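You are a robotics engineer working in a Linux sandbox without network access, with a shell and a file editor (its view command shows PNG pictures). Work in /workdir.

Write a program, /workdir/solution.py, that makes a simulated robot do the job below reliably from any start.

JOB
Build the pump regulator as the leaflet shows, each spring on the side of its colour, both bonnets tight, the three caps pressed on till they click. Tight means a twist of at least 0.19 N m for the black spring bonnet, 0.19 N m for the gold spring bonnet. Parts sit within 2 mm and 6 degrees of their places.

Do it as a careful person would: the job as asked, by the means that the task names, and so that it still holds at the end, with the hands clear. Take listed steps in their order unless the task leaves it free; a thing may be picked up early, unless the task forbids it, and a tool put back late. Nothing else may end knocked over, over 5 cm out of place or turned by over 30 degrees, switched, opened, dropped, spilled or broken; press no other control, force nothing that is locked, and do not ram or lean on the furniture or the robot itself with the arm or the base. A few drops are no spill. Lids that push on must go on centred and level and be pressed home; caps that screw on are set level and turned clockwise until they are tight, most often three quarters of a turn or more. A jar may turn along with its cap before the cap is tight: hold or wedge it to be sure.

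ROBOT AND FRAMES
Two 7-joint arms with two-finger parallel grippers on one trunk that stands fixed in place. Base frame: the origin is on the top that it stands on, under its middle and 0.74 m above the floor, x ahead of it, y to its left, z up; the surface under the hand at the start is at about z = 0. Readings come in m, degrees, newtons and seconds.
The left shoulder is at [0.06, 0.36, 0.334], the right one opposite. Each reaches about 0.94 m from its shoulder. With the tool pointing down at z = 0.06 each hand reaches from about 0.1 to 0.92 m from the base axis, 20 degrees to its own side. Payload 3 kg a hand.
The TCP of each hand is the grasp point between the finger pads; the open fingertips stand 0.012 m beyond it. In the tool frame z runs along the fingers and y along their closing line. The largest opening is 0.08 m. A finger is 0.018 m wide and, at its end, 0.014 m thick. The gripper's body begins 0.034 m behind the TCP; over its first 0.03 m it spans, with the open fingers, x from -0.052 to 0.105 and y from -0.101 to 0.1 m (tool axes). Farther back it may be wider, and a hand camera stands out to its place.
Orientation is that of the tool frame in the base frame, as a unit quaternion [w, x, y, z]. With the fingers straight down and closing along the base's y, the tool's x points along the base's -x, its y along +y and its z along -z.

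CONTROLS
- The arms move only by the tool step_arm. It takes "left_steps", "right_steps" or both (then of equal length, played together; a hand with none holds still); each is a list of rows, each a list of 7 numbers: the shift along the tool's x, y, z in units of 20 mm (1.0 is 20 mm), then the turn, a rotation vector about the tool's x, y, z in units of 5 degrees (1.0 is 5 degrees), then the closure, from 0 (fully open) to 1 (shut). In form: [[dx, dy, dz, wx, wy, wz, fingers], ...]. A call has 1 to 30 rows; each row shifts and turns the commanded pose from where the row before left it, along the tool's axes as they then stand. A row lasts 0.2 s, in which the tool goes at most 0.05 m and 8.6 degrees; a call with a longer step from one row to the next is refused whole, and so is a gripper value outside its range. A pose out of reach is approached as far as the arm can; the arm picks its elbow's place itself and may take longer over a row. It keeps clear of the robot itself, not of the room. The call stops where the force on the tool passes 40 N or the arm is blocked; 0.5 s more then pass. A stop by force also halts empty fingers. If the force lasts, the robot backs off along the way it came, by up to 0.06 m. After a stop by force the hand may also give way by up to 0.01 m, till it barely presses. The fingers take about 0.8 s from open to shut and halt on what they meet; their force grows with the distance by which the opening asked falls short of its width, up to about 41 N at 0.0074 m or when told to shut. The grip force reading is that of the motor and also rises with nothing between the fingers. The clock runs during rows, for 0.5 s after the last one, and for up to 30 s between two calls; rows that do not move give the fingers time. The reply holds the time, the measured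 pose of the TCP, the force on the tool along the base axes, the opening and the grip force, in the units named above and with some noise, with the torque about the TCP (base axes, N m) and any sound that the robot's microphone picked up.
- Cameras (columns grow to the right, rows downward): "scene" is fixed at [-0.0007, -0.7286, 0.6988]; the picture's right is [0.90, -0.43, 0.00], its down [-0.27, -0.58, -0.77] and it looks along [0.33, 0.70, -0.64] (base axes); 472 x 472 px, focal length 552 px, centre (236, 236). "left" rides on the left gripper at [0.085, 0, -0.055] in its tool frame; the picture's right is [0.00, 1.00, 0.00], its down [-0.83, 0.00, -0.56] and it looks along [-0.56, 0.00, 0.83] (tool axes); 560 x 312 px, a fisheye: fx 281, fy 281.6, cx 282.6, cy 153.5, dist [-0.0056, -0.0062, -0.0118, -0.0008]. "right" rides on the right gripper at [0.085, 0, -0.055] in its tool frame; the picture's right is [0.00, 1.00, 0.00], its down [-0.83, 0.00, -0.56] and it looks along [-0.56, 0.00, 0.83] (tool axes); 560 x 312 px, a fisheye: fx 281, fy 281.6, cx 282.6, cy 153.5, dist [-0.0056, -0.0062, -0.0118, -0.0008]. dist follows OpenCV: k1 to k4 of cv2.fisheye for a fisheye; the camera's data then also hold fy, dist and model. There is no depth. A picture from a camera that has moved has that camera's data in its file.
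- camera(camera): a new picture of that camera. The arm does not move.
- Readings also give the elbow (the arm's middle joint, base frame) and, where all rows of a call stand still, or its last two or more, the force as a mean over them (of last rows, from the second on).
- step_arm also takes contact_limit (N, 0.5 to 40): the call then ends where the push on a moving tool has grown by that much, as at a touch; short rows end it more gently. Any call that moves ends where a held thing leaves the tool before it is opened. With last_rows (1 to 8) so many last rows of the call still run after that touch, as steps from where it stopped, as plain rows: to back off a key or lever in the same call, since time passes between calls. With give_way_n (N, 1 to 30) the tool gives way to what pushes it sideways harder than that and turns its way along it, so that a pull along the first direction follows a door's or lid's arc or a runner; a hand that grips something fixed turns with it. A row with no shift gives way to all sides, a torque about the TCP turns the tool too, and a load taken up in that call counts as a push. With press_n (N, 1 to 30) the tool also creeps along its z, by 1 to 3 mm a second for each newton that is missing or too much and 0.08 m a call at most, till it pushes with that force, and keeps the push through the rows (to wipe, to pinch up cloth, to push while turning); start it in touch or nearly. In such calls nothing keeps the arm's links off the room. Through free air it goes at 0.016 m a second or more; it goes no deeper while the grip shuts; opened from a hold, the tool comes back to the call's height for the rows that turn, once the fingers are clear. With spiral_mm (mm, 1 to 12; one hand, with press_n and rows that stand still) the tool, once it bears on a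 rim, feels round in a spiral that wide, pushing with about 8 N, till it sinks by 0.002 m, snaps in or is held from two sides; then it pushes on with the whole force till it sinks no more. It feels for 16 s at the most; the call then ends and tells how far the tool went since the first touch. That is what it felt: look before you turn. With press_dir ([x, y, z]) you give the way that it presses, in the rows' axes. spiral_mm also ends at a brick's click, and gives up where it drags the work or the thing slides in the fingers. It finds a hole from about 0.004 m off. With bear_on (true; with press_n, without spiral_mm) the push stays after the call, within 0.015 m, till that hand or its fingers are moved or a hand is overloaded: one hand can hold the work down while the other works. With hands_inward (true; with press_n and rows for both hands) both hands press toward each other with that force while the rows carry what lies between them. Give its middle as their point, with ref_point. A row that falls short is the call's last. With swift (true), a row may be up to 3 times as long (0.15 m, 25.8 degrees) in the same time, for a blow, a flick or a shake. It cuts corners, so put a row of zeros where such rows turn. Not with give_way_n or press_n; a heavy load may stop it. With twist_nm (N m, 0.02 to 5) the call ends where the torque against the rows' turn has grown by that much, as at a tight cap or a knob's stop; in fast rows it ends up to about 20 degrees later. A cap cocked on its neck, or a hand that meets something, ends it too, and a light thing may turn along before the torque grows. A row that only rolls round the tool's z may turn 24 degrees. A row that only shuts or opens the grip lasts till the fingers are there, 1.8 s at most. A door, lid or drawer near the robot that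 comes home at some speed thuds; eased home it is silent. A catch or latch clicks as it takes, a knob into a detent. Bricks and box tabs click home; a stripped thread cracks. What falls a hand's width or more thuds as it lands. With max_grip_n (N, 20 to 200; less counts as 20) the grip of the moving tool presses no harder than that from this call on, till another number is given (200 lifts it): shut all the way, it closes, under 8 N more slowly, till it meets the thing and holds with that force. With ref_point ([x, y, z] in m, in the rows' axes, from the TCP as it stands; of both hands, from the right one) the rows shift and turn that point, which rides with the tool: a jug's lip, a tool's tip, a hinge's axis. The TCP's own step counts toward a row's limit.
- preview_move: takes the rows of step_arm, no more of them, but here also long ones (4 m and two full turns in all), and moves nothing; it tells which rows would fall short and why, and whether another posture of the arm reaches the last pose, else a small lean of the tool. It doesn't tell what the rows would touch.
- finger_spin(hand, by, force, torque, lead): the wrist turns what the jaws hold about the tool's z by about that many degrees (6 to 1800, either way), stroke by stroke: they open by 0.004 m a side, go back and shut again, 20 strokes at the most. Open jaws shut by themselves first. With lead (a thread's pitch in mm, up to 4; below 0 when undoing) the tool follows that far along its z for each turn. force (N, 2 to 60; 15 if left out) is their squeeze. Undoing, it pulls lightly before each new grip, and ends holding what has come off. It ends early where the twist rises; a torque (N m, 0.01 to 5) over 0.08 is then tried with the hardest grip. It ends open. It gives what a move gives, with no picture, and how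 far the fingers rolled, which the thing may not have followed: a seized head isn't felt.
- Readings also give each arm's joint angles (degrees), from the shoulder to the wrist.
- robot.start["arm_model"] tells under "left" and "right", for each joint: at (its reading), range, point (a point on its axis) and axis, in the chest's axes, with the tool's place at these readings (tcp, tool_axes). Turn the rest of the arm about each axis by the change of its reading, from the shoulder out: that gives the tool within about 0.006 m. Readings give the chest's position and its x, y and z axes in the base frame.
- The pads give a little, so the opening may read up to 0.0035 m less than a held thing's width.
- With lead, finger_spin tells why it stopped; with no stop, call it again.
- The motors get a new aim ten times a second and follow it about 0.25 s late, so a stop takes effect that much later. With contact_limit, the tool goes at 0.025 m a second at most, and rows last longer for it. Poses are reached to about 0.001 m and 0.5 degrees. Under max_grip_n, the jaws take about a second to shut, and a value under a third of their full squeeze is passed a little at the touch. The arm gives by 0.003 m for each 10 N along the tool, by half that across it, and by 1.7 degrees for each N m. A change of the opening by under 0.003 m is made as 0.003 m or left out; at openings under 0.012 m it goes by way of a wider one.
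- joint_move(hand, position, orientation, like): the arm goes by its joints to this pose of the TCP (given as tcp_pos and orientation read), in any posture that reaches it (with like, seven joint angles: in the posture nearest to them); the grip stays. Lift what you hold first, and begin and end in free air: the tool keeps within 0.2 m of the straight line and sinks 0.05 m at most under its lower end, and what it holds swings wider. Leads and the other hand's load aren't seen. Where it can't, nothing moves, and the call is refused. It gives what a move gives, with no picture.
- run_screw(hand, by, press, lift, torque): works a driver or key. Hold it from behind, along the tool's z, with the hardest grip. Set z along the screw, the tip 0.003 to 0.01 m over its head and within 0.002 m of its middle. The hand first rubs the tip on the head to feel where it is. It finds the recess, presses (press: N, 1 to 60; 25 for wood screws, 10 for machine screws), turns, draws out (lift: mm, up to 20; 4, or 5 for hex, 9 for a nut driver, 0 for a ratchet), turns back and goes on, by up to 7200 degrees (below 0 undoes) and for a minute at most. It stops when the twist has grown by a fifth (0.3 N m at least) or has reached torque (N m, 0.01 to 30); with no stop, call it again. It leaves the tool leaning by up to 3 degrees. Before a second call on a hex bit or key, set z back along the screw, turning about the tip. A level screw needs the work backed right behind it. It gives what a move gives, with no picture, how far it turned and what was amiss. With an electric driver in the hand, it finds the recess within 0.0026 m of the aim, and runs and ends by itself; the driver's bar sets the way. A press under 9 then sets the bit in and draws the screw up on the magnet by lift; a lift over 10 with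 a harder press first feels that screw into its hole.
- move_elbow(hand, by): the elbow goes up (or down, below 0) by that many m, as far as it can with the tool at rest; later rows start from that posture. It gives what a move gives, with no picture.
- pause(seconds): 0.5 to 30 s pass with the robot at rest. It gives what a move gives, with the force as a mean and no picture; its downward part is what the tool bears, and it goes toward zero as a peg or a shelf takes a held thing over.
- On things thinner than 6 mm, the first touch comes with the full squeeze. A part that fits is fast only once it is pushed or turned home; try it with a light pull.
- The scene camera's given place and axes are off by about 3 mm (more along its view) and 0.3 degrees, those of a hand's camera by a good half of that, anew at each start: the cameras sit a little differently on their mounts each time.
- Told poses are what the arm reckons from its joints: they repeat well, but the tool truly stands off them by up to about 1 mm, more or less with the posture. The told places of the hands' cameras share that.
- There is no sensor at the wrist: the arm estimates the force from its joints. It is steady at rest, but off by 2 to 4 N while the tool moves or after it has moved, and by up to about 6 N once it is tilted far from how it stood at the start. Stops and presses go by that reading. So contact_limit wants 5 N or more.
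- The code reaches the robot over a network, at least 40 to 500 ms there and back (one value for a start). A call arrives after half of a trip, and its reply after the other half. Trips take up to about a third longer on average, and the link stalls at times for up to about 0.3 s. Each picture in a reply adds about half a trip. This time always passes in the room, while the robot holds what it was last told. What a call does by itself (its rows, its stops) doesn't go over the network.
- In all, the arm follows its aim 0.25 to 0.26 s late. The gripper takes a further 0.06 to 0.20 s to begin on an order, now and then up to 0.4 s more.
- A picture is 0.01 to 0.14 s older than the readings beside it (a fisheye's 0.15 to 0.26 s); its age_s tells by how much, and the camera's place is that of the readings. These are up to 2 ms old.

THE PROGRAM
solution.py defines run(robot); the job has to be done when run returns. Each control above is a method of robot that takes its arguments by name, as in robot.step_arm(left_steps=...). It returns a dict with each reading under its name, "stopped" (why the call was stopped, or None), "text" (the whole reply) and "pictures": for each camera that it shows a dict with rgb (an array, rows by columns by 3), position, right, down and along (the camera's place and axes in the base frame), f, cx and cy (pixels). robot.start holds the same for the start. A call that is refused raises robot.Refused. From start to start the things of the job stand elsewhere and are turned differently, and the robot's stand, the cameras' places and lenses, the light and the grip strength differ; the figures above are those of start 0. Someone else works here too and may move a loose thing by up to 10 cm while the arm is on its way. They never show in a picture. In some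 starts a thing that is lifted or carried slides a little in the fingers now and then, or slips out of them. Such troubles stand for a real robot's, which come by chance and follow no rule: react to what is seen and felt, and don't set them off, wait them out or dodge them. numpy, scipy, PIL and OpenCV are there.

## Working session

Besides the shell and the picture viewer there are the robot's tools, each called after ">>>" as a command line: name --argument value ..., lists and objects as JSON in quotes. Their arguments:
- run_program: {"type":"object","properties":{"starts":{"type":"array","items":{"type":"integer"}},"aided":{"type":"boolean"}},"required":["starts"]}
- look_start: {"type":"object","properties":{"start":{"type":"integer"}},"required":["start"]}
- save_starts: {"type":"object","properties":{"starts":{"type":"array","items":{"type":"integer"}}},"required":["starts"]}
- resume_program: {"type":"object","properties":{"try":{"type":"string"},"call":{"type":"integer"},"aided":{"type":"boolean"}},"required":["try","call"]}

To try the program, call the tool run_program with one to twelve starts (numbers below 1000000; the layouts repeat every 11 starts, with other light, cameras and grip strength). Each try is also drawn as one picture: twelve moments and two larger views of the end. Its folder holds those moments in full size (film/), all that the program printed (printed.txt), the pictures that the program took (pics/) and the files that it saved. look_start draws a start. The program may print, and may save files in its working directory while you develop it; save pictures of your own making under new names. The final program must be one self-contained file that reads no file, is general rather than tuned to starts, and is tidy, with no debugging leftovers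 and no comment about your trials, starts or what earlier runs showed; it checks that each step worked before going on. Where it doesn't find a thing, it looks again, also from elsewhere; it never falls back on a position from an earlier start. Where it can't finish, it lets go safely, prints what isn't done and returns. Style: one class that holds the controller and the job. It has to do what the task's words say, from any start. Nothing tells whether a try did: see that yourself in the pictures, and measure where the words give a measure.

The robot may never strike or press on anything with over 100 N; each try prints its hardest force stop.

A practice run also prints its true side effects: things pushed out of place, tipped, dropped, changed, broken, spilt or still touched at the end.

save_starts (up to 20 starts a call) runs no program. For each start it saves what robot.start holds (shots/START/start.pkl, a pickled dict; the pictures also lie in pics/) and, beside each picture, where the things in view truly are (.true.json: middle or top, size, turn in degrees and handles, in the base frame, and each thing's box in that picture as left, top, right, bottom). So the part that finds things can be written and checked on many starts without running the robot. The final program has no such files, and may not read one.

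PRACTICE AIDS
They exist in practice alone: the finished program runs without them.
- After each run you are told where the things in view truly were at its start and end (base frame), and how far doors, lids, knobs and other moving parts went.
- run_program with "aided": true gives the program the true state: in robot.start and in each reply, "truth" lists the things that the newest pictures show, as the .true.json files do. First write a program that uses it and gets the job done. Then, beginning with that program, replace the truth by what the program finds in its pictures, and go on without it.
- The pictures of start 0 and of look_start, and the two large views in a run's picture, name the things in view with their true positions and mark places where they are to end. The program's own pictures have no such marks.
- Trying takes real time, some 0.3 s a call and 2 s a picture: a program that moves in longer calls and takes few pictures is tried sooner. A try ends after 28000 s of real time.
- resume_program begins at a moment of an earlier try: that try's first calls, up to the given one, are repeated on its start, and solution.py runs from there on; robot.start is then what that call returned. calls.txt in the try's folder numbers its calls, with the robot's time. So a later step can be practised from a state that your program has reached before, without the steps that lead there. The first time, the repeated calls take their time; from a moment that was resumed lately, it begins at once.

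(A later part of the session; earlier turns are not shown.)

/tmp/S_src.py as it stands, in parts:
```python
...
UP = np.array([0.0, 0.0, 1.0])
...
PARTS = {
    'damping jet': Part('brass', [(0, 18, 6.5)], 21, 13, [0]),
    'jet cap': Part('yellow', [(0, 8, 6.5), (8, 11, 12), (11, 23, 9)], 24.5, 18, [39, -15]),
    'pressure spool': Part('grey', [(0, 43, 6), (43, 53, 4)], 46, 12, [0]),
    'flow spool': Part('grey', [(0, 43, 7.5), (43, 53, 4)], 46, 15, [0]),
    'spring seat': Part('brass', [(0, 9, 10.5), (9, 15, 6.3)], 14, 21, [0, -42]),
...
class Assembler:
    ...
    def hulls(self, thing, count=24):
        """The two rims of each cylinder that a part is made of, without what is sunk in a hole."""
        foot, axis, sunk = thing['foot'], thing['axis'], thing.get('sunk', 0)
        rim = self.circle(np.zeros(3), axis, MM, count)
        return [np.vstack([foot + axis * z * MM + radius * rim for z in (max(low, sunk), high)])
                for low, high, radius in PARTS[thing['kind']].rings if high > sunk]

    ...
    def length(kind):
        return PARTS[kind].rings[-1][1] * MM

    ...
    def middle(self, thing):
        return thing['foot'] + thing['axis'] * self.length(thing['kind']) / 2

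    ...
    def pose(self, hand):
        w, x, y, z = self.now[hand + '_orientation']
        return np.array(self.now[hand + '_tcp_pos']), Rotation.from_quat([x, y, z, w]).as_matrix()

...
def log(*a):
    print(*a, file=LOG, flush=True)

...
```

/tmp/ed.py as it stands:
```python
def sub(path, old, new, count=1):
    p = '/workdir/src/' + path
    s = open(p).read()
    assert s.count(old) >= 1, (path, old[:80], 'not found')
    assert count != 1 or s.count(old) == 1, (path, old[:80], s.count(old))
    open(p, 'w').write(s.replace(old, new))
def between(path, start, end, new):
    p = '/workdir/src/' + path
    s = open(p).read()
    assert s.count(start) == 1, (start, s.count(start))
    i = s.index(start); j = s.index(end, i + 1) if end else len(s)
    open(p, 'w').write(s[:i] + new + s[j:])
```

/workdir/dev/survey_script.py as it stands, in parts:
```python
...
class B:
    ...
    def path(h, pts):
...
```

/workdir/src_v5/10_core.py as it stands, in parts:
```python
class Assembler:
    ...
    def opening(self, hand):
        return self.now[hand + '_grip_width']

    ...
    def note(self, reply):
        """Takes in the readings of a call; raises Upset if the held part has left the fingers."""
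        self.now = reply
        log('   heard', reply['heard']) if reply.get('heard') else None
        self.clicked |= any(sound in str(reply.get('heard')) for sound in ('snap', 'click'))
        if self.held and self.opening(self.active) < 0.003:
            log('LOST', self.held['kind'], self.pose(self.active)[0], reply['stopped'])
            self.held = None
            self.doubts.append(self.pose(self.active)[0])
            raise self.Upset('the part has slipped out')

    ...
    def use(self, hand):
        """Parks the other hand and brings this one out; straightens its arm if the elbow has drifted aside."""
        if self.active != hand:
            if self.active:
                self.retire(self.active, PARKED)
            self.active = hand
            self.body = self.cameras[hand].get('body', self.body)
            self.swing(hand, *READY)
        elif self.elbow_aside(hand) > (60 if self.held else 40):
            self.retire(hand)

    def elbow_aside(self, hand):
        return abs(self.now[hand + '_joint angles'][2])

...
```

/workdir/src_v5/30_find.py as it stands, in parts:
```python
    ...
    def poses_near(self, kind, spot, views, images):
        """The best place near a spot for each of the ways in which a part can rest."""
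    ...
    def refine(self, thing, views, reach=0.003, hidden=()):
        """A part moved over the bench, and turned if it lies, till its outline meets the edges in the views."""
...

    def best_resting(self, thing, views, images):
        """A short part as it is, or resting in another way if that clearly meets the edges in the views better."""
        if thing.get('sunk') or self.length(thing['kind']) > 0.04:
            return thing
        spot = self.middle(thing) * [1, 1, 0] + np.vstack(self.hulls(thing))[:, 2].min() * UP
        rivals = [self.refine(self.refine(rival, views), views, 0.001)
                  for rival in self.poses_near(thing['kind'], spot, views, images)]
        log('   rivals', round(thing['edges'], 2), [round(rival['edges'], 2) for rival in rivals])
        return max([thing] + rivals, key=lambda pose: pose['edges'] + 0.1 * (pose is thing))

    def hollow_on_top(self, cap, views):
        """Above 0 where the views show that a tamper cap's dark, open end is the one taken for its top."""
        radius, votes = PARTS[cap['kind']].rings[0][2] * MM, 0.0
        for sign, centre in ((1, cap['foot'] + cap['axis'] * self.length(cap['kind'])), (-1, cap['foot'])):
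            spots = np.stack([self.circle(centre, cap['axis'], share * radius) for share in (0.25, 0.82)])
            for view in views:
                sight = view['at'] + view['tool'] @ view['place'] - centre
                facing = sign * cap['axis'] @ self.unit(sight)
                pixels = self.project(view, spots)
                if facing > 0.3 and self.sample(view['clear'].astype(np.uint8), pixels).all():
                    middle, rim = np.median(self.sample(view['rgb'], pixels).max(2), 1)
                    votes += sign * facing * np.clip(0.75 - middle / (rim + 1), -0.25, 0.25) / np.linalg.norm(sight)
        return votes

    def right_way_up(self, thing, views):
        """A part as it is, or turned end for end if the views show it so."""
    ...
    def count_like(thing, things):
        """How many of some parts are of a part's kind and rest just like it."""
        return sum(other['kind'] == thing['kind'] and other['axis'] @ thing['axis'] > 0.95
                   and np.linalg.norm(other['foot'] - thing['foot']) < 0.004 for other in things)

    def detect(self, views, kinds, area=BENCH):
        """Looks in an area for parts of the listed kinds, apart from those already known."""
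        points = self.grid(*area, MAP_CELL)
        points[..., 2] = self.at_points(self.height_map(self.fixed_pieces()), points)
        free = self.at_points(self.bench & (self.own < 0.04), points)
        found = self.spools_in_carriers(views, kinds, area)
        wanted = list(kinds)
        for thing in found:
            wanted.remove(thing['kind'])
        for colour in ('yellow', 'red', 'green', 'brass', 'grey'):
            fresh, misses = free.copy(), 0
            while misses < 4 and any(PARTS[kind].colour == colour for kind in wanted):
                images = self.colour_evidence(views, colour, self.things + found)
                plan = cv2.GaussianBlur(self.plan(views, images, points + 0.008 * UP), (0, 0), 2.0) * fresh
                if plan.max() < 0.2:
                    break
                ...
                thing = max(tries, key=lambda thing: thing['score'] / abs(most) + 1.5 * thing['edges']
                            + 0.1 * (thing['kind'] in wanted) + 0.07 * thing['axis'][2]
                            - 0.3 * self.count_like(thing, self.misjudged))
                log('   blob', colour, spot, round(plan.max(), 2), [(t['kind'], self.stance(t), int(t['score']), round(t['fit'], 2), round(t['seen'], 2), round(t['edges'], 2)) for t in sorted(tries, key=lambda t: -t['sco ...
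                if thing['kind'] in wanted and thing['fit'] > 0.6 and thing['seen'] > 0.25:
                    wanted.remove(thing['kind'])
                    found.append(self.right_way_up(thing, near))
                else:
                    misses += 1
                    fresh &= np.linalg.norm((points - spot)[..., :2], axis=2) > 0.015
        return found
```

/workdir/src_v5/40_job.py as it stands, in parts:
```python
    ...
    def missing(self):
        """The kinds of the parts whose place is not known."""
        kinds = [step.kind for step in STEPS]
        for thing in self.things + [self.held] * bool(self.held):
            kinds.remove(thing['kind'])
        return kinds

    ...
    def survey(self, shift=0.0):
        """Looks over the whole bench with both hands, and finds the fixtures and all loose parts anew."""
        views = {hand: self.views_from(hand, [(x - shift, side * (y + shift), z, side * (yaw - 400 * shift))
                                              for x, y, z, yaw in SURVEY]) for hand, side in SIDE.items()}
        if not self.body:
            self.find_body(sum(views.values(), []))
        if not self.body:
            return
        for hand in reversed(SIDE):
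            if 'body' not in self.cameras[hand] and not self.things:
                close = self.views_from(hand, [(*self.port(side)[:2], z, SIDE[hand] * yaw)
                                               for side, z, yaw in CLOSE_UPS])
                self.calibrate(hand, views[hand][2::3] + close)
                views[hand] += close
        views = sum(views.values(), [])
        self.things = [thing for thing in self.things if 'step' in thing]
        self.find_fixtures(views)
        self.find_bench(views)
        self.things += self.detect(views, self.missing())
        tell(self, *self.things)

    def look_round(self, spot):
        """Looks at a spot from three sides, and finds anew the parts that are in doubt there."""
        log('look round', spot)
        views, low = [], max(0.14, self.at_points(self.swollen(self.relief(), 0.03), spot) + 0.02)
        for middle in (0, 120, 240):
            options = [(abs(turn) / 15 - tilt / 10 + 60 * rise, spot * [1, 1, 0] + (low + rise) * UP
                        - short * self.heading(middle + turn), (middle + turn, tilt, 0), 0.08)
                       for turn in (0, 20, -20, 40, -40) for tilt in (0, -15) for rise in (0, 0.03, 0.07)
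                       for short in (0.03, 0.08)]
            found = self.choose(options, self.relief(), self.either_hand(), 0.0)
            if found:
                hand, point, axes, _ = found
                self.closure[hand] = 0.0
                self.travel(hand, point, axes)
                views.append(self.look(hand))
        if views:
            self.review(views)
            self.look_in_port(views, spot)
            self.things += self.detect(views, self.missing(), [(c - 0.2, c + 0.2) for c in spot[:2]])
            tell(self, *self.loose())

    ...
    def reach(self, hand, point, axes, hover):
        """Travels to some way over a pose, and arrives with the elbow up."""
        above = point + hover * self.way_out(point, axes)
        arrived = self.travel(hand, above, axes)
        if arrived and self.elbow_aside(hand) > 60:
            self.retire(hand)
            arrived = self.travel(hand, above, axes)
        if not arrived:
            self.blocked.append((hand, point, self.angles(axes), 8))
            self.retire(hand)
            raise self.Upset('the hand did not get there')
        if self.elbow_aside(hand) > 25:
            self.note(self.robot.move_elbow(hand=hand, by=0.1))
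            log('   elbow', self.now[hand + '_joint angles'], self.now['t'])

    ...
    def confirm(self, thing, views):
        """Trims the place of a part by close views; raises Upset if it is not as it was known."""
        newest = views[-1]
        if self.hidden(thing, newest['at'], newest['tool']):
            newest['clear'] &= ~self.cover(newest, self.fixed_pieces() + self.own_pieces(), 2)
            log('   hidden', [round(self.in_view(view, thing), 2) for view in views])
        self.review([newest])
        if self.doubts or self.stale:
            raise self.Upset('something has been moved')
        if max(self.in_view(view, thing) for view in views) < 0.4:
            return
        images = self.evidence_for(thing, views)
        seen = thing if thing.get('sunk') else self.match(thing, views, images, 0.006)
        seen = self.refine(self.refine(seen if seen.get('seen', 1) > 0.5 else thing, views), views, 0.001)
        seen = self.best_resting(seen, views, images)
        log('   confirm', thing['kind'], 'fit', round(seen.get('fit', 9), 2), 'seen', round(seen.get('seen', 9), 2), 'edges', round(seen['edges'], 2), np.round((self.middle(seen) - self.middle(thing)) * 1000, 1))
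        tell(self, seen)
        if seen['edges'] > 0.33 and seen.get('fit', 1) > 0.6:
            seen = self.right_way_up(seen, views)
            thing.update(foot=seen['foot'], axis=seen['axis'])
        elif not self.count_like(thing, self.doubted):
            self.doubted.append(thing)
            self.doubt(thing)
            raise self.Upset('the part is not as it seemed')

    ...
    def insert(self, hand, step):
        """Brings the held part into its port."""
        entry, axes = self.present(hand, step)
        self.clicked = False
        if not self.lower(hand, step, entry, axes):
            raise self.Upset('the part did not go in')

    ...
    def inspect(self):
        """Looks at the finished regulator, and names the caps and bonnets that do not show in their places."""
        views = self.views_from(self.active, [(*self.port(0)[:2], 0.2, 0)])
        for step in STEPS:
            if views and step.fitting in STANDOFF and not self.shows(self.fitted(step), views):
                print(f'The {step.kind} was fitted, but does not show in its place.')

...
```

```bash
cd /workdir && cat > /tmp/e1.py <<'E'
import sys; sys.path.insert(0,'/tmp')
from ed import *
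between('30_find.py', '    def best_resting(self', '    def hollow_on_top', '''    def likeliest(self, thing, views, images):
        """A short part as it is known; or one of its colour, resting in any way, that clearly fits the views better."""
        kinds = [kind for kind, part in PARTS.items()
                 if part.colour == PARTS[thing['kind']].colour and self.length(kind) < 0.04]
        if thing['kind'] not in kinds:
            return thing
        spot = self.middle(thing) * [1, 1, 0] + np.vstack(self.hulls(thing))[:, 2].min() * UP
        rivals = [self.refine(self.refine(rival, views), views, 0.001)
                  for kind in kinds for rival in self.poses_near(kind, spot, views, images)]
        log('   rivals', round(thing['edges'], 2), [round(rival['edges'], 2) for rival in rivals])
        return max([thing] + rivals,
                   key=lambda pose: pose['edges'] + 0.1 * (pose is thing) + 0.08 * (pose['kind'] == thing['kind']))

''')
sub('40_job.py', "        seen = self.best_resting(seen, views, images)\n", "        seen = self.likeliest(seen, views, images)\n")
sub('40_job.py', """        if seen['edges'] > 0.33 and seen.get('fit', 1) > 0.6:
            seen = self.right_way_up(seen, views)
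            thing.update(foot=seen['foot'], axis=seen['axis'])
        elif not self.count_like(thing, self.doubted):
""", """        clear = seen['edges'] > 0.33 and seen.get('fit', 1) > 0.6
        if clear and seen['kind'] == thing['kind']:
            seen = self.right_way_up(seen, views)
            thing.update(foot=seen['foot'], axis=seen['axis'])
        elif clear or not self.count_like(thing, self.doubted):
            self.misjudged += [thing] * clear
""")
sub('30_find.py', '''        """Looks in an area for parts of the listed kinds, apart from those already known."""
''', '''        """Looks in an area for more parts of the listed kinds; returns them, and the spots where one may be."""
''')
sub('30_find.py', """        wanted = list(kinds)
""", """        wanted, unclear = list(kinds), []
""")
sub('30_find.py', """                    misses += 1
                    fresh &= np.linalg.norm((points - spot)[..., :2], axis=2) > 0.015
        return found
""", """                    misses += 1
                    unclear += [spot] * bool(thing['fit'] > 0.4 and thing['seen'] > 0.25)
                    fresh &= np.linalg.norm((points - spot)[..., :2], axis=2) > 0.015
        return found, unclear
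""")
sub('40_job.py', """        self.things += self.detect(views, self.missing())
""", """        found, self.doubts = self.detect(views, self.missing())
        self.things += found
""")
sub('40_job.py', """            self.things += self.detect(views, self.missing(), [(c - 0.2, c + 0.2) for c in spot[:2]])
""", """            self.things += self.detect(views, self.missing(), [(c - 0.2, c + 0.2) for c in spot[:2]])[0]
""")
E
python3 /tmp/e1.py && grep -n "clear" src/40_job.py | head; grep -h -B1 -A3 "^LOST" runs/04[49]*/log.txt runs/050*/log.txt | cut -c1-220 | head -120
```

```text
37:    def clear_arms(self):
116:            shown = np.concatenate([view['shares']['bench'][self.cover(view, top) & view['clear']] for view in views])
173:            newest['clear'] &= ~self.cover(newest, self.fixed_pieces() + self.own_pieces(), 2)
186:        clear = seen['edges'] > 0.33 and seen.get('fit', 1) > 0.6
187:        if clear and seen['kind'] == thing['kind']:
190:        elif clear or not self.count_like(thing, self.doubted):
191:            self.misjudged += [thing] * clear
198:        shown = view['clear'][self.cover(view, self.hulls(thing))]
386:            if self.sample(view['clear'].astype(np.uint8), pixels).mean() > 0.7:
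394:        shown = view['shares'][colour][self.cover(view, pieces) & view['clear'] & ~self.cover(view, hidden, 2)]
   shut [0.3138 0.2098 0.0638] F [2.  0.3 1.6] T [-0.02, 0.12, -0.04] w 0.0384 21.2 None t 1053.8
LOST gold spring bonnet [0.314  0.2094 0.1082] stopped in row 6 (right hand): the held thing left the tool; the commanded pose is now the measured one
UPSET the part has slipped out
look round [0.314  0.2094 0.1082]
  try 0.0 right [0.284  0.2094 0.14  ] [0 0 0] 0.08
--
   shut [0.4208 0.0282 0.0241] F [ 2.7 -1.2  0.4] T [0.04, 0.29, 0.03] w 0.0166 28.1 None t 243.6
LOST jet cap [0.4211 0.0286 0.0841] stopped in row 7 (left hand): the held thing left the tool; the commanded pose is now the measured one
UPSET the part has slipped out
look round [0.4211 0.0286 0.0841]
  try 0.0 left [0.3911 0.0286 0.14  ] [0 0 0] 0.08
--
   shut [0.3798 0.0708 0.0461] F [-0.6 -0.9  0.5] T [0.26, -0.03, -0.05] w 0.0141 27.6 None t 447.4
LOST flow spool [0.3793 0.0707 0.0954] stopped in row 5 (right hand): the held thing left the tool; the commanded pose is now the measured one
UPSET the part has slipped out
look round [0.3793 0.0707 0.0954]
  try 0.0 right [0.3493 0.0707 0.14  ] [0 0 0] 0.08
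--
   shut [0.3789 0.069  0.047 ] F [-0.5 -0.4  1. ] T [0.09, -0.16, 0.21] w 0.0141 27.4 None t 486.9
LOST flow spool [0.3789 0.0698 0.0878] stopped in row 5 (right hand): the held thing left the tool; the commanded pose is now the measured one
UPSET the part has slipped out
look round [0.3789 0.0698 0.0878]
  try 0.0 right [0.3489 0.0698 0.14  ] [0 0 0] 0.08
--
chosen after 0
LOST spring seat [ 0.2999 -0.1926  0.1063] stopped in row 14 (left hand): the held thing left the tool; the commanded pose is now the measured one
UPSET the part has slipped out
look round [ 0.2999 -0.1926  0.1063]
  try 0.0 left [ 0.2699 -0.1926  0.14  ] [0 0 0] 0.08
--
   heard thud
LOST damping jet [ 0.1539 -0.0048  0.1239] stopped in row 13 (right hand): the held thing left the tool; the commanded pose is now the measured one
Traceback (most recent call last):
  File "solution.py", line 1911, in run
    try: a.set_down(hand)
--
   shut [ 0.4891 -0.175   0.0302] F [-0.8  1.1  0.8] T [-0.11, -0.02, 0.04] w 0.02 21.1 None t 870.1
LOST green regulator spring [ 0.4893 -0.1754  0.0794] stopped in row 5 (left hand): the held thing left the tool; the commanded pose is now the measured one
UPSET the part has slipped out
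look round [ 0.4893 -0.1754  0.0794]
  try 0.0 left [ 0.4593 -0.1754  0.14  ] [0 0 0] 0.08
--
   shut [0.1606 0.1726 0.0195] F [0.9 0.  0.5] T [-0.07, 0.32, 0.27] w 0.02 27.8 None t 206.7
LOST red tamper cap [0.1607 0.1727 0.0702] stopped in row 6 (left hand): the held thing left the tool; the commanded pose is now the measured one
UPSET the part has slipped out
look round [0.1607 0.1727 0.0702]
travel left [0.44 0.44 0.36] [-0.  0.  0.] top 0.36 miss 0.0009 None [9.6, -31.3, -19.3, 143.5, -10.6, 66.7, -2.6]
--
chosen after 0
LOST flow spool [ 0.3768 -0.0703  0.1426] stopped in row 3 (left hand): the held thing left the tool; the commanded pose is now the measured one
UPSET the part has slipped out
look round [ 0.3768 -0.0703  0.1426]
  try 0.0 left [ 0.3468 -0.0703  0.14  ] [0 0 0] 0.08
--
travel left [0.3458 0.1814 0.0534] [-60. -10.   0.] top 0.08 miss 0.0004 stopped in row 16 (left hand): the held thing left the tool; the commanded pose is now the measured one [25.1, 8.9, 5.7, 160.3, -15.8, 20.0, -13.9]
LOST flow spool [0.4397 0.44   0.36  ] None
UPSET the part has slipped out
look round [0.4397 0.44   0.36  ]
  try 0.0 left [0.4097 0.44   0.14  ] [0 0 0] 0.08
--
   shut [0.3172 0.1126 0.017 ] F [-2.  -0.8  2.6] T [0.32, -0.23, 0.19] w 0.0137 41.8 None t 578.3
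LOST flow spool [0.3167 0.1127 0.0771] stopped in row 6 (right hand): the held thing left the tool; the commanded pose is now the measured one
UPSET the part has slipped out
look round [0.3167 0.1127 0.0771]
  try 0.0 right [0.2867 0.1127 0.14  ] [0 0 0] 0.08
--
chosen after 1
LOST flow spool [0.3432 0.1183 0.0734] stopped in row 20 (right hand): the held thing left the tool; the commanded pose is now the measured one
UPSET the part has slipped out
look round [0.3432 0.1183 0.0734]
travel right [ 0.44 -0.44  0.36] [-0.  0.  0.] top 0.36 miss 0.0006 None [121.8, 39.2, -140.1, 142.6, 25.5, 71.2, -34.0]
--
   shut [ 0.2028 -0.0023  0.0524] F [ 1.2 -1.6  0.6] T [0.18, 0.12, 0.06] w 0.0106 29.7 None t 1078.5
LOST pressure spool [ 0.2024 -0.0028  0.1116] stopped in row 6 (right hand): the held thing left the tool; the commanded pose is now the measured one
UPSET the part has slipped out
look round [ 0.2024 -0.0028  0.1116]
  try 0.0 right [ 0.1724 -0.0028  0.14  ] [0 0 0] 0.08
--
   heard thud
LOST spring guide [ 0.4167 -0.1516  0.2434] stopped in row 15 (right hand): the held thing left the tool; the commanded pose is now the measured one
UPSET the part has slipped out
look round [ 0.4167 -0.1516  0.2434]
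travel right [ 0.44 -0.44  0.36] [-0.  0.  0.] top 0.36 miss 0.0007 None [-137.3, 44.3, 134.1, 141.9, -31.2, 74.7, 15.6]
```

```bash
cd /workdir && grep -h "left the tool" runs/0[34]*/log.txt runs/050*/log.txt | grep -v "^LOST" | cut -c1-200 | head -20; echo; grep -h -c "^LOST" runs/0[34]*/log.txt runs/050*/log.txt | paste -sd+ | bc; grep -h "elbow" runs/050*/log.txt | cut -c1-120 | head -40
```

```text
travel left [0.3458 0.1814 0.0534] [-60. -10.   0.] top 0.08 miss 0.0004 stopped in row 16 (left hand): the held thing left the tool; the commanded pose is now the measured one [25.1, 8.9, 5.7, 160.3,

   elbow [54.1, 29.4, 23.2, 120.1, -48.5, 52.3, -37.5] 207.0
   elbow [55.5, 22.1, 19.8, 133.9, -16.6, 26.2, -31.1] 233.3
   elbow [77.0, 33.5, -0.6, 110.2, 0.4, 36.2, -93.7] 294.7
   elbow [70.6, -7.4, -32.0, 165.5, -10.2, 21.2, 48.6] 316.8
   elbow [91.1, 22.4, -28.0, 116.1, 14.4, 45.2, 54.6] 671.8
   elbow [29.3, 0.6, -59.9, 160.8, 0.3, 45.1, -181.0] 713.7
   elbow [-14.3, 19.0, -3.0, 139.2, 44.1, 38.5, -146.1] 737.3
   elbow [35.8, 44.8, 17.1, 92.5, 5.3, 90.7, -159.1] 802.0
   elbow [45.9, 50.3, 11.7, 80.3, -11.0, 100.7, -179.3] 1068.1
   elbow [78.2, 19.7, -24.4, 129.1, 14.1, 34.0, 43.4] 1089.6
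   elbow [73.5, -21.2, -28.3, 156.3, -14.4, 43.6, 57.6] 1108.8
   elbow [27.3, 8.5, -40.5, 160.1, 22.4, 14.6, -134.8] 1270.6
   elbow [51.3, 18.2, 13.3, 116.2, -5.4, 46.0, 67.7] 1337.0
   elbow [38.7, 12.4, 30.8, 152.8, -21.1, 17.6, -140.8] 1394.5
   elbow [42.7, 24.4, 15.8, 125.3, -19.6, 64.7, -7.3] 189.3
   elbow [31.5, 21.5, 17.4, 134.3, -14.8, 26.1, -158.8] 216.3
   elbow [-4.5, 16.7, -33.0, 153.4, 7.7, 75.3, -8.0] 259.3
   elbow [19.6, -1.4, 47.7, 160.8, 3.8, 19.9, 33.7] 334.9
   elbow [36.2, 25.4, 29.0, 116.3, -18.0, 42.4, 76.0] 351.8
   elbow [28.4, 12.8, 30.5, 134.4, -11.1, 35.3, 67.0] 384.0
   elbow [53.3, 69.0, 20.9, 54.7, -29.0, 42.3, 16.8] 403.0
   elbow [-15.0, 29.5, 50.1, 143.7, -22.5, 34.2, -125.3] 440.4
   elbow [75.4, 25.4, -11.4, 116.7, 7.5, 38.5, 59.2] 493.7
   elbow [86.6, 15.4, -26.1, 134.5, 12.8, 32.2, 50.3] 566.9
   elbow [97.1, 27.7, -25.3, 125.7, -14.0, 25.1, 87.3] 611.5
   elbow [30.8, 34.6, 45.7, 125.6, -36.3, 54.6, -166.8] 655.1
   elbow [48.0, 17.4, 25.7, 140.8, -18.3, 24.7, -140.5] 685.1
   elbow [45.8, 30.4, 18.4, 118.3, -16.5, 33.6, 75.6] 784.0
   elbow [50.4, 26.7, 33.1, 126.5, -24.2, 61.7, -14.7] 836.6
   elbow [36.5, 45.3, 20.3, 96.0, 9.6, 94.4, -155.8] 855.4
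   elbow [0.0, -8.5, 56.8, 162.7, 17.7, 22.8, 89.9] 881.5
   elbow [41.3, 16.7, 23.8, 114.8, -8.3, 49.9, 69.8] 899.8
   elbow [51.3, 35.2, 24.4, 112.2, 0.0, 83.4, -161.8] 1068.2
   elbow [46.6, 19.7, 23.2, 138.2, -18.5, 24.6, 65.5] 228.3
   elbow [61.4, 40.5, 7.4, 94.2, -6.7, 45.6, -168.1] 393.8
   elbow [83.0, -0.7, -30.4, 151.0, -1.3, 29.4, 53.8] 421.4
   elbow [90.1, 15.4, -29.5, 135.2, 13.6, 32.3, 50.1] 461.2
   elbow [48.2, 22.7, -19.5, 135.9, 9.5, 49.0, -9.6] 498.4
   elbow [23.8, 7.9, 30.5, 145.4, -8.1, 28.0, 61.1] 545.8
   elbow [53.5, 29.4, 7.6, 117.0, -6.4, 34.0, -164.5] 571.8bash: bc: command not found
```

```bash
cd /workdir && cat > /tmp/e2.py <<'E'
import sys; sys.path.insert(0,'/tmp')
from ed import *
sub('10_core.py', """        elif self.elbow_aside(hand) > (60 if self.held else 40):
""", """        elif self.elbow_aside(hand) > 40 and not self.held:
""")
sub('10_core.py', '''        """Parks the other hand and brings this one out; straightens its arm if the elbow has drifted aside."""''',
 '''        """Parks the other hand and brings this one out; straightens an empty arm whose elbow has drifted aside."""''')
sub('40_job.py', """        if arrived and self.elbow_aside(hand) > 60:
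""", """        if arrived and self.elbow_aside(hand) > 60 and not self.held:
""")
sub('10_core.py', """        if self.held and self.opening(self.active) < 0.003:
""", """        if self.held and 'left the tool' in str(reply['stopped']):
            self.now = dict(self.robot.pause(seconds=1.5), stopped=reply['stopped'])
        if self.held and self.opening(self.active) < 0.003:
""")
E
python3 /tmp/e2.py && ./build.sh && python3 - <<'E'
import sys; sys.path.insert(0,'/workdir/dev')
from lab import *
from cal import load_views
import inspect; print(inspect.getsource(load_views))
E
```

```text
def load_views(run):
    a=fresh(int(run.split('start')[1])); vs=[]
    for n,tag in tags(run)[:24]:
        if tag!='views_from': return None,None
        p=seq(run,n); v=mkview(a,p['hand'],p['pic'],p['now']); v['truth']=p['truth']; vs.append(v)
    if [v['hand'] for v in vs]!=['left']*8+['right']*12+['left']*4: return None,None
    return a,vs
```

>>> run_program --starts '[125,127,128,129,130,131,132,133,134,135,136,137]' --aided true

```text
start 125: the program ran to its end; ended at 1601 s after 677 calls; force stops 0; side effects: none; picture: runs/051_start125/film.png
truly, at the start (base frame, m): pressure spool middle [0.203, -0.002, 0.033], turned -90.0 degrees; spring seat middle [0.303, 0.368, 0.008], turned 18.0 degrees; red regulator spring middle [0.146, 0.07, 0.018], turned 13.0 degrees; spring guide middle [0.268, 0.166, 0.011], turned 136.0 degrees; flow spool middle [0.237, 0.241, 0.027], turned -42.0 degrees; spring seat middle [0.428, -0.083, 0.008], turned -8.0 degrees; green regulator spring middle [0.192, 0.132, 0.018], turned 108.0 degrees; spring guide middle [0.363, 0.429, 0.011], turned 151.0 degrees; damping jet middle [0.227, -0.154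, 0.009], turned 170.0 degrees; black spring bonnet middle [0.34, -0.022, 0.017], turned -7.0 degrees; red tamper cap middle [0.307, 0.252, 0.009], turned -89.0 degrees; gold spring bonnet middle [0.158, 0.222, 0.019], turned 137.0 degrees; green tamper cap middle [0.212, 0.082, 0.009], turned -112.0 degrees; jet cap middle [0.139, -0.071, 0.012], turned 41.0 degrees; regulator leaflet middle [0.567, 0.161, 0.133], turned -90.0 degrees; right spool carrier middle [0.23, 0.37, 0.009], turned -90.0 degrees
truly, at the end (base frame, m): spring seat middle [0.32, 0.082, 0.086], turned 118.0 degrees; spring guide middle [0.319, 0.082, 0.122], turned 102.0 degrees; green regulator spring middle [0.319, 0.082, 0.105], turned -34.0 degrees; black spring bonnet middle [0.32, 0.178, 0.109], turned -106.0 degrees; red tamper cap middle [0.32, 0.178, 0.148], turned 1.0 degrees; gold spring bonnet middle [0.32, 0.082, 0.109], turned -54.0 degrees; green tamper cap middle [0.32, 0.082, 0.148], turned -102.0 degrees; jet cap middle [0.32, 0.13, 0.071], turned -129.0 degrees; valve coil middle [0.364, -0.835, 0.022], turned -90.0 degrees; valve coil middle [0.364, -0.76, 0.022], turned -90.0 degrees; valve coil middle [0.364, -0.91, 0.022], turned -90.0 degrees

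start 127: the program ran to its end; ended at 2060 s after 856 calls; force stops 0; side effects: none; picture: runs/051_start127/film.png
truly, at the start (base frame, m): pressure spool middle [0.245, -0.032, 0.033], turned -94.0 degrees; spring seat middle [0.245, 0.04, 0.008], turned 128.0 degrees; red regulator spring middle [0.473, -0.225, 0.018], turned -39.0 degrees; spring guide middle [0.296, -0.159, 0.011], turned -157.0 degrees; flow spool middle [0.222, 0.106, 0.027], turned -44.0 degrees; spring seat middle [0.186, -0.046, 0.008], turned -168.0 degrees; green regulator spring middle [0.426, 0.322, 0.018], turned 107.0 degrees; spring guide middle [0.291, 0.502, 0.011], turned -124.0 degrees; damping jet middle [0.241, 0.15, 0.009], turned 180.0 degrees; black spring bonnet middle [0.338, -0.091, 0.017], turned 161.0 degrees; red tamper cap middle [0.408, 0.48, 0.009], turned -161.0 degrees; gold spring bonnet middle [0.4, 0.098, 0.019], turned 67.0 degrees; green tamper cap middle [0.106, 0.007, 0.009], turned 166.0 degrees; regulator leaflet middle [0.571, 0.184, 0.133], turned -91.0 degrees; left spool carrier middle [0.241, -0.081, 0.009], turned -94.0 degrees
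truly, at the end (base frame, m): black spring bonnet middle [0.32, 0.178, 0.109], turned -51.0 degrees; red tamper cap middle [0.32, 0.178, 0.148], turned 142.0 degrees; gold spring bonnet middle [0.32, 0.082, 0.109], turned -69.0 degrees; green tamper cap middle [0.32, 0.082, 0.148], turned 26.0 degrees; jet cap middle [0.32, 0.13, 0.071], turned -142.0 degrees; valve coil middle [0.363, -0.835, 0.022], turned -90.0 degrees; valve coil middle [0.363, -0.76, 0.022], turned -90.0 degrees; valve coil middle [0.363, -0.91, 0.022], turned -90.0 degrees

start 128: the program crashed; ended at 1015 s after 620 calls; force stops 0; side effects: none; picture: runs/051_start128/film.png
truly, at the start (base frame, m): pressure spool middle [0.209, -0.016, 0.033], turned -86.0 degrees; spring seat middle [0.419, 0.396, 0.008], turned -8.0 degrees; red regulator spring middle [0.428, 0.022, 0.018], turned 9.0 degrees; spring guide middle [0.312, -0.173, 0.011], turned 123.0 degrees; flow spool middle [0.383, 0.267, 0.027], turned 20.0 degrees; spring seat middle [0.242, 0.085, 0.008], turned -138.0 degrees; green regulator spring middle [0.261, 0.174, 0.018], turned 70.0 degrees; spring guide middle [0.183, 0.05, 0.011], turned -18.0 degrees; damping jet middle [0.315, 0.008, 0.009], turned 29.0 degrees; black spring bonnet middle [0.133, -0.067, 0.017], turned 66.0 degrees; red tamper cap middle [0.401, 0.345, 0.009], turned 13.0 degrees; gold spring bonnet middle [0.087, 0.155, 0.019], turned 158.0 degrees; green tamper cap middle [0.411, 0.154, 0.009], turned 113.0 degrees; regulator leaflet middle [0.574, 0.056, 0.133], turned -88.0 degrees
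truly, at the end (base frame, m): red regulator spring middle [0.32, 0.178, 0.105], turned -1.0 degrees; spring guide middle [0.317, -0.117, 0.009], turned -124.0 degrees; spring seat middle [0.32, 0.082, 0.086], turned 21.0 degrees; green regulator spring middle [0.32, 0.081, 0.105], turned 168.0 degrees; spring guide middle [0.32, 0.178, 0.122], turned 103.0 degrees; black spring bonnet middle [0.133, -0.067, 0.017], turned 66.0 degrees; red tamper cap middle [0.401, 0.345, 0.009], turned 13.0 degrees; gold spring bonnet middle [0.087, 0.155, 0.019], turned 158.0 degrees; green tamper cap middle [0.411, 0.154, 0.009], turned 113.0 degrees; jet cap middle [0.32, 0.13, 0.071], turned 46.0 degrees; left spool carrier middle [0.213, -0.065, 0.009], turned -86.0 degrees; regulator leaflet middle [0.574, 0.056, 0.133], turned -88.0 degrees
Traceback (most recent call last):
  File "solution.py", line 1852, in run
    Assembler(robot).run()
    ~~~~~~~~~~~~~~~~~~~~^^
  File "solution.py", line 1831, in run
    self.work()
    ~~~~~~~~~^^
  File "solution.py", line 1812, in work
    hand = self.fetch(step)
  File "solution.py", line 1622, in fetch
    self.pick(thing, grasp)
    ~~~~~~~~~^^^^^^^^^^^^^^
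  File "solution.py", line 1487, in pick
    self.confirm(thing, views)
    ~~~~~~~~~~~~^^^^^^^^^^^^^^
  File "solution.py", line 1456, in confirm
    self.misjudged += [thing] * clear
                      ~~~~~~~~^~~~~~~
TypeError: can't multiply sequence by non-int of type 'numpy.bool'

start 129: the program ran to its end; ended at 1618 s after 850 calls; force stops 1, the hardest at 40 N; side effects: none; picture: runs/051_start129/film.png
truly, at the start (base frame, m): pressure spool middle [0.225, -0.211, 0.033], turned -83.0 degrees; spring seat middle [0.376, 0.257, 0.008], turned 117.0 degrees; red regulator spring middle [0.345, -0.162, 0.018], turned 70.0 degrees; spring guide middle [0.357, -0.356, 0.011], turned 172.0 degrees; flow spool middle [0.316, 0.276, 0.027], turned -5.0 degrees; spring seat middle [0.399, 0.053, 0.008], turned 66.0 degrees; green regulator spring middle [0.335, 0.159, 0.018], turned 35.0 degrees; spring guide middle [0.168, 0.147, 0.011], turned 124.0 degrees; damping jet middle [0.209, 0.107, 0.009], turned -105.0 degrees; black spring bonnet middle [0.399, 0.134, 0.017], turned -104.0 degrees; red tamper cap middle [0.229, 0.147, 0.009], turned -116.0 degrees; gold spring bonnet middle [0.237, 0.007, 0.019], turned -105.0 degrees; green tamper cap middle [0.376, -0.245, 0.009], turned -94.0 degrees; jet cap middle [0.171, -0.02, 0.012], turned 14.0 degrees; regulator leaflet middle [0.567, 0.134, 0.133], turned -94.0 degrees
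truly, at the end (base frame, m): black spring bonnet middle [0.32, 0.078, 0.109], turned 141.0 degrees; red tamper cap middle [0.32, 0.078, 0.148], turned -117.0 degrees; gold spring bonnet middle [0.32, -0.018, 0.109], turned -144.0 degrees; green tamper cap middle [0.32, -0.018, 0.148], turned -96.0 degrees; jet cap middle [0.32, 0.03, 0.071], turned -136.0 degrees; valve coil middle [0.363, -0.86, 0.022], turned -90.0 degrees; valve coil middle [0.363, -0.935, 0.022], turned -90.0 degrees

start 130: the program ran to its end; ended at 1699 s after 829 calls; force stops 0; side effects: none; picture: runs/051_start130/film.png
truly, at the start (base frame, m): pressure spool middle [0.173, -0.227, 0.033], turned -76.0 degrees; spring seat middle [0.114, 0.199, 0.008], turned -68.0 degrees; red regulator spring middle [0.159, -0.062, 0.018], turned -148.0 degrees; spring guide middle [0.13, -0.151, 0.011], turned 72.0 degrees; flow spool middle [0.379, 0.071, 0.027], turned 73.0 degrees; spring seat middle [0.277, -0.261, 0.008], turned 24.0 degrees; green regulator spring middle [0.252, 0.025, 0.018], turned 27.0 degrees; spring guide middle [0.309, 0.058, 0.011], turned -119.0 degrees; damping jet middle [0.379, -0.05, 0.009], turned -115.0 degrees; black spring bonnet middle [0.452, -0.343, 0.017], turned 59.0 degrees; red tamper cap middle [0.161, 0.177, 0.009], turned 148.0 degrees; gold spring bonnet middle [0.424, 0.233, 0.019], turned 97.0 degrees; green tamper cap middle [0.113, -0.081, 0.009], turned 158.0 degrees; jet cap middle [0.421, 0.029, 0.012], turned -164.0 degrees; regulator leaflet middle [0.574, -0.039, 0.133], turned -88.0 degrees; right spool carrier middle [0.23, 0.17, 0.009], turned -90.0 degrees
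truly, at the end (base frame, m): black spring bonnet middle [0.32, -0.022, 0.109], turned 143.0 degrees; red tamper cap middle [0.32, -0.022, 0.148], turned 12.0 degrees; gold spring bonnet middle [0.32, -0.118, 0.109], turned 77.0 degrees; green tamper cap middle [0.32, -0.118, 0.148], turned -12.0 degrees; jet cap middle [0.32, -0.07, 0.071], turned -153.0 degrees; valve coil middle [0.364, -0.96, 0.022], turned -90.0 degrees

start 131: the program ran to its end; ended at 1411 s after 638 calls; force stops 0; side effects: none; picture: runs/051_start131/film.png
truly, at the start (base frame, m): pressure spool middle [0.249, 0.015, 0.033], turned -104.0 degrees; spring seat middle [0.121, 0.085, 0.008], turned -143.0 degrees; red regulator spring middle [0.335, -0.071, 0.018], turned -73.0 degrees; spring guide middle [0.192, 0.12, 0.011], turned -51.0 degrees; flow spool middle [0.296, 0.329, 0.027], turned 151.0 degrees; spring seat middle [0.344, -0.357, 0.008], turned 9.0 degrees; green regulator spring middle [0.279, 0.476, 0.018], turned -141.0 degrees; spring guide middle [0.38, 0.091, 0.011], turned 5.0 degrees; damping jet middle [0.15, 0.236, 0.009], turned -158.0 degrees; black spring bonnet middle [0.39, -0.034, 0.017], turned -83.0 degrees; red tamper cap middle [0.11, 0.207, 0.009], turned -79.0 degrees; gold spring bonnet middle [0.358, 0.425, 0.019], turned 152.0 degrees; green tamper cap middle [0.375, -0.163, 0.009], turned 2.0 degrees; jet cap middle [0.394, 0.222, 0.012], turned -16.0 degrees; regulator leaflet middle [0.577, 0.132, 0.133], turned -91.0 degrees; right spool carrier middle [0.23, 0.32, 0.009], turned -90.0 degrees
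truly, at the end (base frame, m): black spring bonnet middle [0.32, 0.128, 0.109], turned -86.0 degrees; red tamper cap middle [0.32, 0.128, 0.148], turned -179.0 degrees; gold spring bonnet middle [0.32, 0.032, 0.109], turned 63.0 degrees; green tamper cap middle [0.32, 0.032, 0.148], turned 2.0 degrees; jet cap middle [0.32, 0.08, 0.071], turned -15.0 degrees; valve coil middle [0.363, -0.81, 0.022], turned -90.0 degrees; valve coil middle [0.363, -0.885, 0.022], turned -90.0 degrees; valve coil middle [0.363, -0.96, 0.022], turned -90.0 degrees

start 132: the program ran to its end; ended at 1372 s after 626 calls; force stops 0; side effects: none; picture: runs/051_start132/film.png
truly, at the start (base frame, m): pressure spool middle [0.358, -0.251, 0.033], turned -116.0 degrees; red regulator spring middle [0.407, -0.116, 0.018], turned -119.0 degrees; spring guide middle [0.38, -0.009, 0.011], turned 116.0 degrees; spring seat middle [0.384, -0.433, 0.008], turned -42.0 degrees; green regulator spring middle [0.345, 0.261, 0.018], turned -58.0 degrees; spring guide middle [0.511, 0.268, 0.011], turned -91.0 degrees; black spring bonnet middle [0.281, -0.265, 0.018], turned -162.0 degrees; red tamper cap middle [0.283, 0.082, 0.009], turned 28.0 degrees; gold spring bonnet middle [0.208, 0.021, 0.019], turned 168.0 degrees; green tamper cap middle [0.257, -0.073, 0.009], turned -119.0 degrees; jet cap middle [0.304, 0.132, 0.012], turned 30.0 degrees; regulator leaflet middle [0.578, -0.131, 0.133], turned -92.0 degrees; left spool carrier middle [0.336, -0.295, 0.009], turned -116.0 degrees
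truly, at the end (base frame, m): black spring bonnet middle [0.32, -0.022, 0.109], turned 114.0 degrees; red tamper cap middle [0.32, -0.022, 0.148], turned 68.0 degrees; gold spring bonnet middle [0.32, -0.118, 0.109], turned 52.0 degrees; green tamper cap middle [0.32, -0.118, 0.148], turned 61.0 degrees; jet cap middle [0.32, -0.07, 0.071], turned 11.0 degrees; valve coil middle [0.364, -0.96, 0.022], turned -90.0 degrees

start 133: the program ran to its end; ended at 1435 s after 615 calls; force stops 0; side effects: none; picture: runs/051_start133/film.png
truly, at the start (base frame, m): pressure spool middle [0.254, -0.275, 0.033], turned -102.0 degrees; red regulator spring middle [0.09, -0.102, 0.018], turned -136.0 degrees; spring guide middle [0.137, -0.095, 0.011], turned -70.0 degrees; flow spool middle [0.385, -0.065, 0.027], turned 112.0 degrees; spring seat middle [0.371, -0.368, 0.008], turned 28.0 degrees; green regulator spring middle [0.311, 0.34, 0.018], turned -76.0 degrees; spring guide middle [0.249, -0.165, 0.011], turned -31.0 degrees; damping jet middle [0.222, -0.125, 0.009], turned -103.0 degrees; black spring bonnet middle [0.485, -0.312, 0.017], turned -33.0 degrees; gold spring bonnet middle [0.245, -0.017, 0.019], turned 78.0 degrees; green tamper cap middle [0.102, -0.209, 0.009], turned 111.0 degrees; jet cap middle [0.165, 0.067, 0.012], turned -22.0 degrees; regulator leaflet middle [0.534, -0.001, 0.133], turned -92.0 degrees; left spool carrier middle [0.243, -0.324, 0.009], turned -102.0 degrees
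truly, at the end (base frame, m): black spring bonnet middle [0.32, -0.022, 0.109], turned 108.0 degrees; red tamper cap middle [0.32, -0.022, 0.148], turned -54.0 degrees; gold spring bonnet middle [0.32, -0.118, 0.109], turned 17.0 degrees; green tamper cap middle [0.32, -0.118, 0.148], turned -159.0 degrees; jet cap middle [0.32, -0.07, 0.071], turned 168.0 degrees; valve coil middle [0.364, -0.96, 0.022], turned -90.0 degrees

start 134: the program ran to its end; ended at 1603 s after 815 calls; force stops 0; side effects: none; picture: runs/051_start134/film.png
truly, at the start (base frame, m): pressure spool middle [0.23, -0.06, 0.033], turned -90.0 degrees; spring seat middle [0.088, 0.141, 0.008], turned 130.0 degrees; red regulator spring middle [0.285, -0.186, 0.018], turned -39.0 degrees; spring guide middle [0.425, -0.199, 0.011], turned 77.0 degrees; flow spool middle [0.084, 0.208, 0.027], turned -162.0 degrees; spring seat middle [0.205, 0.194, 0.008], turned -112.0 degrees; green regulator spring middle [0.198, 0.535, 0.018], turned 116.0 degrees; spring guide middle [0.382, 0.195, 0.011], turned 126.0 degrees; damping jet middle [0.263, 0.042, 0.009], turned 145.0 degrees; black spring bonnet middle [0.328, -0.052, 0.017], turned -137.0 degrees; red tamper cap middle [0.023, 0.205, 0.009], turned 101.0 degrees; gold spring bonnet middle [0.411, 0.423, 0.019], turned -17.0 degrees; green tamper cap middle [0.256, 0.193, 0.009], turned 107.0 degrees; jet cap middle [0.133, 0.244, 0.012], turned -94.0 degrees; regulator leaflet middle [0.564, 0.136, 0.133], turned -92.0 degrees; left spool carrier middle [0.23, -0.11, 0.009], turned -90.0 degrees
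truly, at the end (base frame, m): spring seat middle [0.32, 0.083, 0.086], turned -123.0 degrees; green regulator spring middle [0.32, 0.083, 0.105], turned -91.0 degrees; spring guide middle [0.32, 0.084, 0.122], turned -76.0 degrees; black spring bonnet middle [0.32, 0.178, 0.109], turned -170.0 degrees; red tamper cap middle [0.32, 0.178, 0.148], turned -19.0 degrees; gold spring bonnet middle [0.32, 0.082, 0.109], turned -20.0 degrees; green tamper cap middle [0.32, 0.082, 0.148], turned -153.0 degrees; jet cap middle [0.32, 0.13, 0.071], turned 156.0 degrees; valve coil middle [0.364, -0.835, 0.022], turned -90.0 degrees; valve coil middle [0.364, -0.76, 0.022], turned -90.0 degrees; valve coil middle [0.364, -0.91, 0.022], turned -90.0 degrees

start 135: the program ran to its end; ended at 1299 s after 618 calls; force stops 0; side effects: none; picture: runs/051_start135/film.png
truly, at the start (base frame, m): pressure spool middle [0.259, -0.068, 0.033], turned -85.0 degrees; spring seat middle [0.228, 0.122, 0.008], turned -83.0 degrees; red regulator spring middle [0.41, -0.045, 0.018], turned 111.0 degrees; spring guide middle [0.323, -0.289, 0.011], turned 54.0 degrees; flow spool middle [0.296, 0.258, 0.027], turned 115.0 degrees; spring seat middle [0.202, -0.202, 0.008], turned -116.0 degrees; green regulator spring middle [0.176, 0.069, 0.018], turned -104.0 degrees; spring guide middle [0.478, 0.278, 0.011], turned 43.0 degrees; damping jet middle [0.155, 0.019, 0.009], turned -60.0 degrees; black spring bonnet middle [0.401, -0.235, 0.017], turned -135.0 degrees; red tamper cap middle [0.368, 0.312, 0.009], turned 65.0 degrees; gold spring bonnet middle [0.094, 0.179, 0.019], turned -101.0 degrees; green tamper cap middle [0.195, -0.09, 0.009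], turned 111.0 degrees; jet cap middle [0.118, 0.008, 0.012], turned 10.0 degrees; regulator leaflet middle [0.56, 0.029, 0.133], turned -91.0 degrees; left spool carrier middle [0.263, -0.118, 0.009], turned -85.0 degrees
truly, at the end (base frame, m): black spring bonnet middle [0.32, 0.178, 0.109], turned -105.0 degrees; red tamper cap middle [0.32, 0.178, 0.148], turned 45.0 degrees; gold spring bonnet middle [0.32, 0.082, 0.109], turned -160.0 degrees; green tamper cap middle [0.32, 0.082, 0.148], turned 111.0 degrees; jet cap middle [0.32, 0.13, 0.071], turned 141.0 degrees; valve coil middle [0.364, -0.835, 0.022], turned -90.0 degrees; valve coil middle [0.364, -0.76, 0.022], turned -90.0 degrees; valve coil middle [0.364, -0.91, 0.022], turned -90.0 degrees

start 136: the program ran to its end; ended at 1492 s after 795 calls; force stops 1, the hardest at 40 N; side effects: none; picture: runs/051_start136/film.png
truly, at the start (base frame, m): pressure spool middle [0.203, -0.002, 0.033], turned -90.0 degrees; spring seat middle [0.303, 0.368, 0.008], turned 18.0 degrees; red regulator spring middle [0.146, 0.07, 0.018], turned 13.0 degrees; spring guide middle [0.268, 0.166, 0.011], turned 136.0 degrees; flow spool middle [0.237, 0.241, 0.027], turned -42.0 degrees; spring seat middle [0.428, -0.083, 0.008], turned -8.0 degrees; green regulator spring middle [0.192, 0.132, 0.018], turned 108.0 degrees; spring guide middle [0.363, 0.429, 0.011], turned 151.0 degrees; damping jet middle [0.227, -0.154, 0.009], turned 170.0 degrees; black spring bonnet middle [0.34, -0.022, 0.017], turned -7.0 degrees; red tamper cap middle [0.307, 0.252, 0.009], turned -89.0 degrees; gold spring bonnet middle [0.158, 0.222, 0.019], turned 137.0 degrees; green tamper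 cap middle [0.212, 0.082, 0.009], turned -112.0 degrees; jet cap middle [0.139, -0.071, 0.012], turned 41.0 degrees; regulator leaflet middle [0.567, 0.161, 0.133], turned -90.0 degrees; right spool carrier middle [0.23, 0.37, 0.009], turned -90.0 degrees
truly, at the end (base frame, m): spring seat middle [0.319, 0.082, 0.086], turned -142.0 degrees; green regulator spring middle [0.319, 0.082, 0.105], turned -33.0 degrees; spring guide middle [0.32, 0.082, 0.122], turned 147.0 degrees; black spring bonnet middle [0.32, 0.178, 0.109], turned -164.0 degrees; red tamper cap middle [0.32, 0.178, 0.148], turned 14.0 degrees; gold spring bonnet middle [0.32, 0.082, 0.109], turned 61.0 degrees; green tamper cap middle [0.32, 0.082, 0.148], turned -143.0 degrees; jet cap middle [0.32, 0.13, 0.071], turned -142.0 degrees; valve coil middle [0.364, -0.835, 0.022], turned -90.0 degrees; valve coil middle [0.364, -0.76, 0.022], turned -90.0 degrees; valve coil middle [0.364, -0.91, 0.022], turned -90.0 degrees

start 137: the program ran to its end; ended at 1576 s after 730 calls; force stops 0; side effects: none; picture: runs/051_start137/film.png
truly, at the start (base frame, m): pressure spool middle [0.098, -0.094, 0.033], turned -92.0 degrees; spring seat middle [0.212, 0.038, 0.008], turned 122.0 degrees; red regulator spring middle [0.208, 0.094, 0.018], turned -122.0 degrees; spring guide middle [0.246, -0.24, 0.011], turned -9.0 degrees; flow spool middle [0.434, 0.412, 0.027], turned -11.0 degrees; spring seat middle [0.02, -0.116, 0.008], turned -58.0 degrees; green regulator spring middle [0.052, 0.199, 0.018], turned 143.0 degrees; spring guide middle [0.129, 0.032, 0.011], turned 46.0 degrees; damping jet middle [0.068, 0.116, 0.009], turned 5.0 degrees; black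 spring bonnet middle [0.446, -0.382, 0.017], turned 49.0 degrees; red tamper cap middle [0.377, 0.358, 0.009], turned -30.0 degrees; gold spring bonnet middle [0.363, 0.21, 0.019], turned -112.0 degrees; green tamper cap middle [0.319, -0.093, 0.009], turned -54.0 degrees; jet cap middle [0.389, 0.004, 0.012], turned -16.0 degrees; regulator leaflet middle [0.568, 0.018, 0.133], turned -89.0 degrees
truly, at the end (base frame, m): black spring bonnet middle [0.32, 0.078, 0.109], turned -78.0 degrees; red tamper cap middle [0.32, 0.078, 0.148], turned -33.0 degrees; gold spring bonnet middle [0.32, -0.018, 0.109], turned 11.0 degrees; green tamper cap middle [0.32, -0.018, 0.148], turned -146.0 degrees; jet cap middle [0.32, 0.03, 0.071], turned -7.0 degrees; valve coil middle [0.364, -0.86, 0.022], turned -90.0 degrees; valve coil middle [0.364, -0.935, 0.022], turned -90.0 degrees
```

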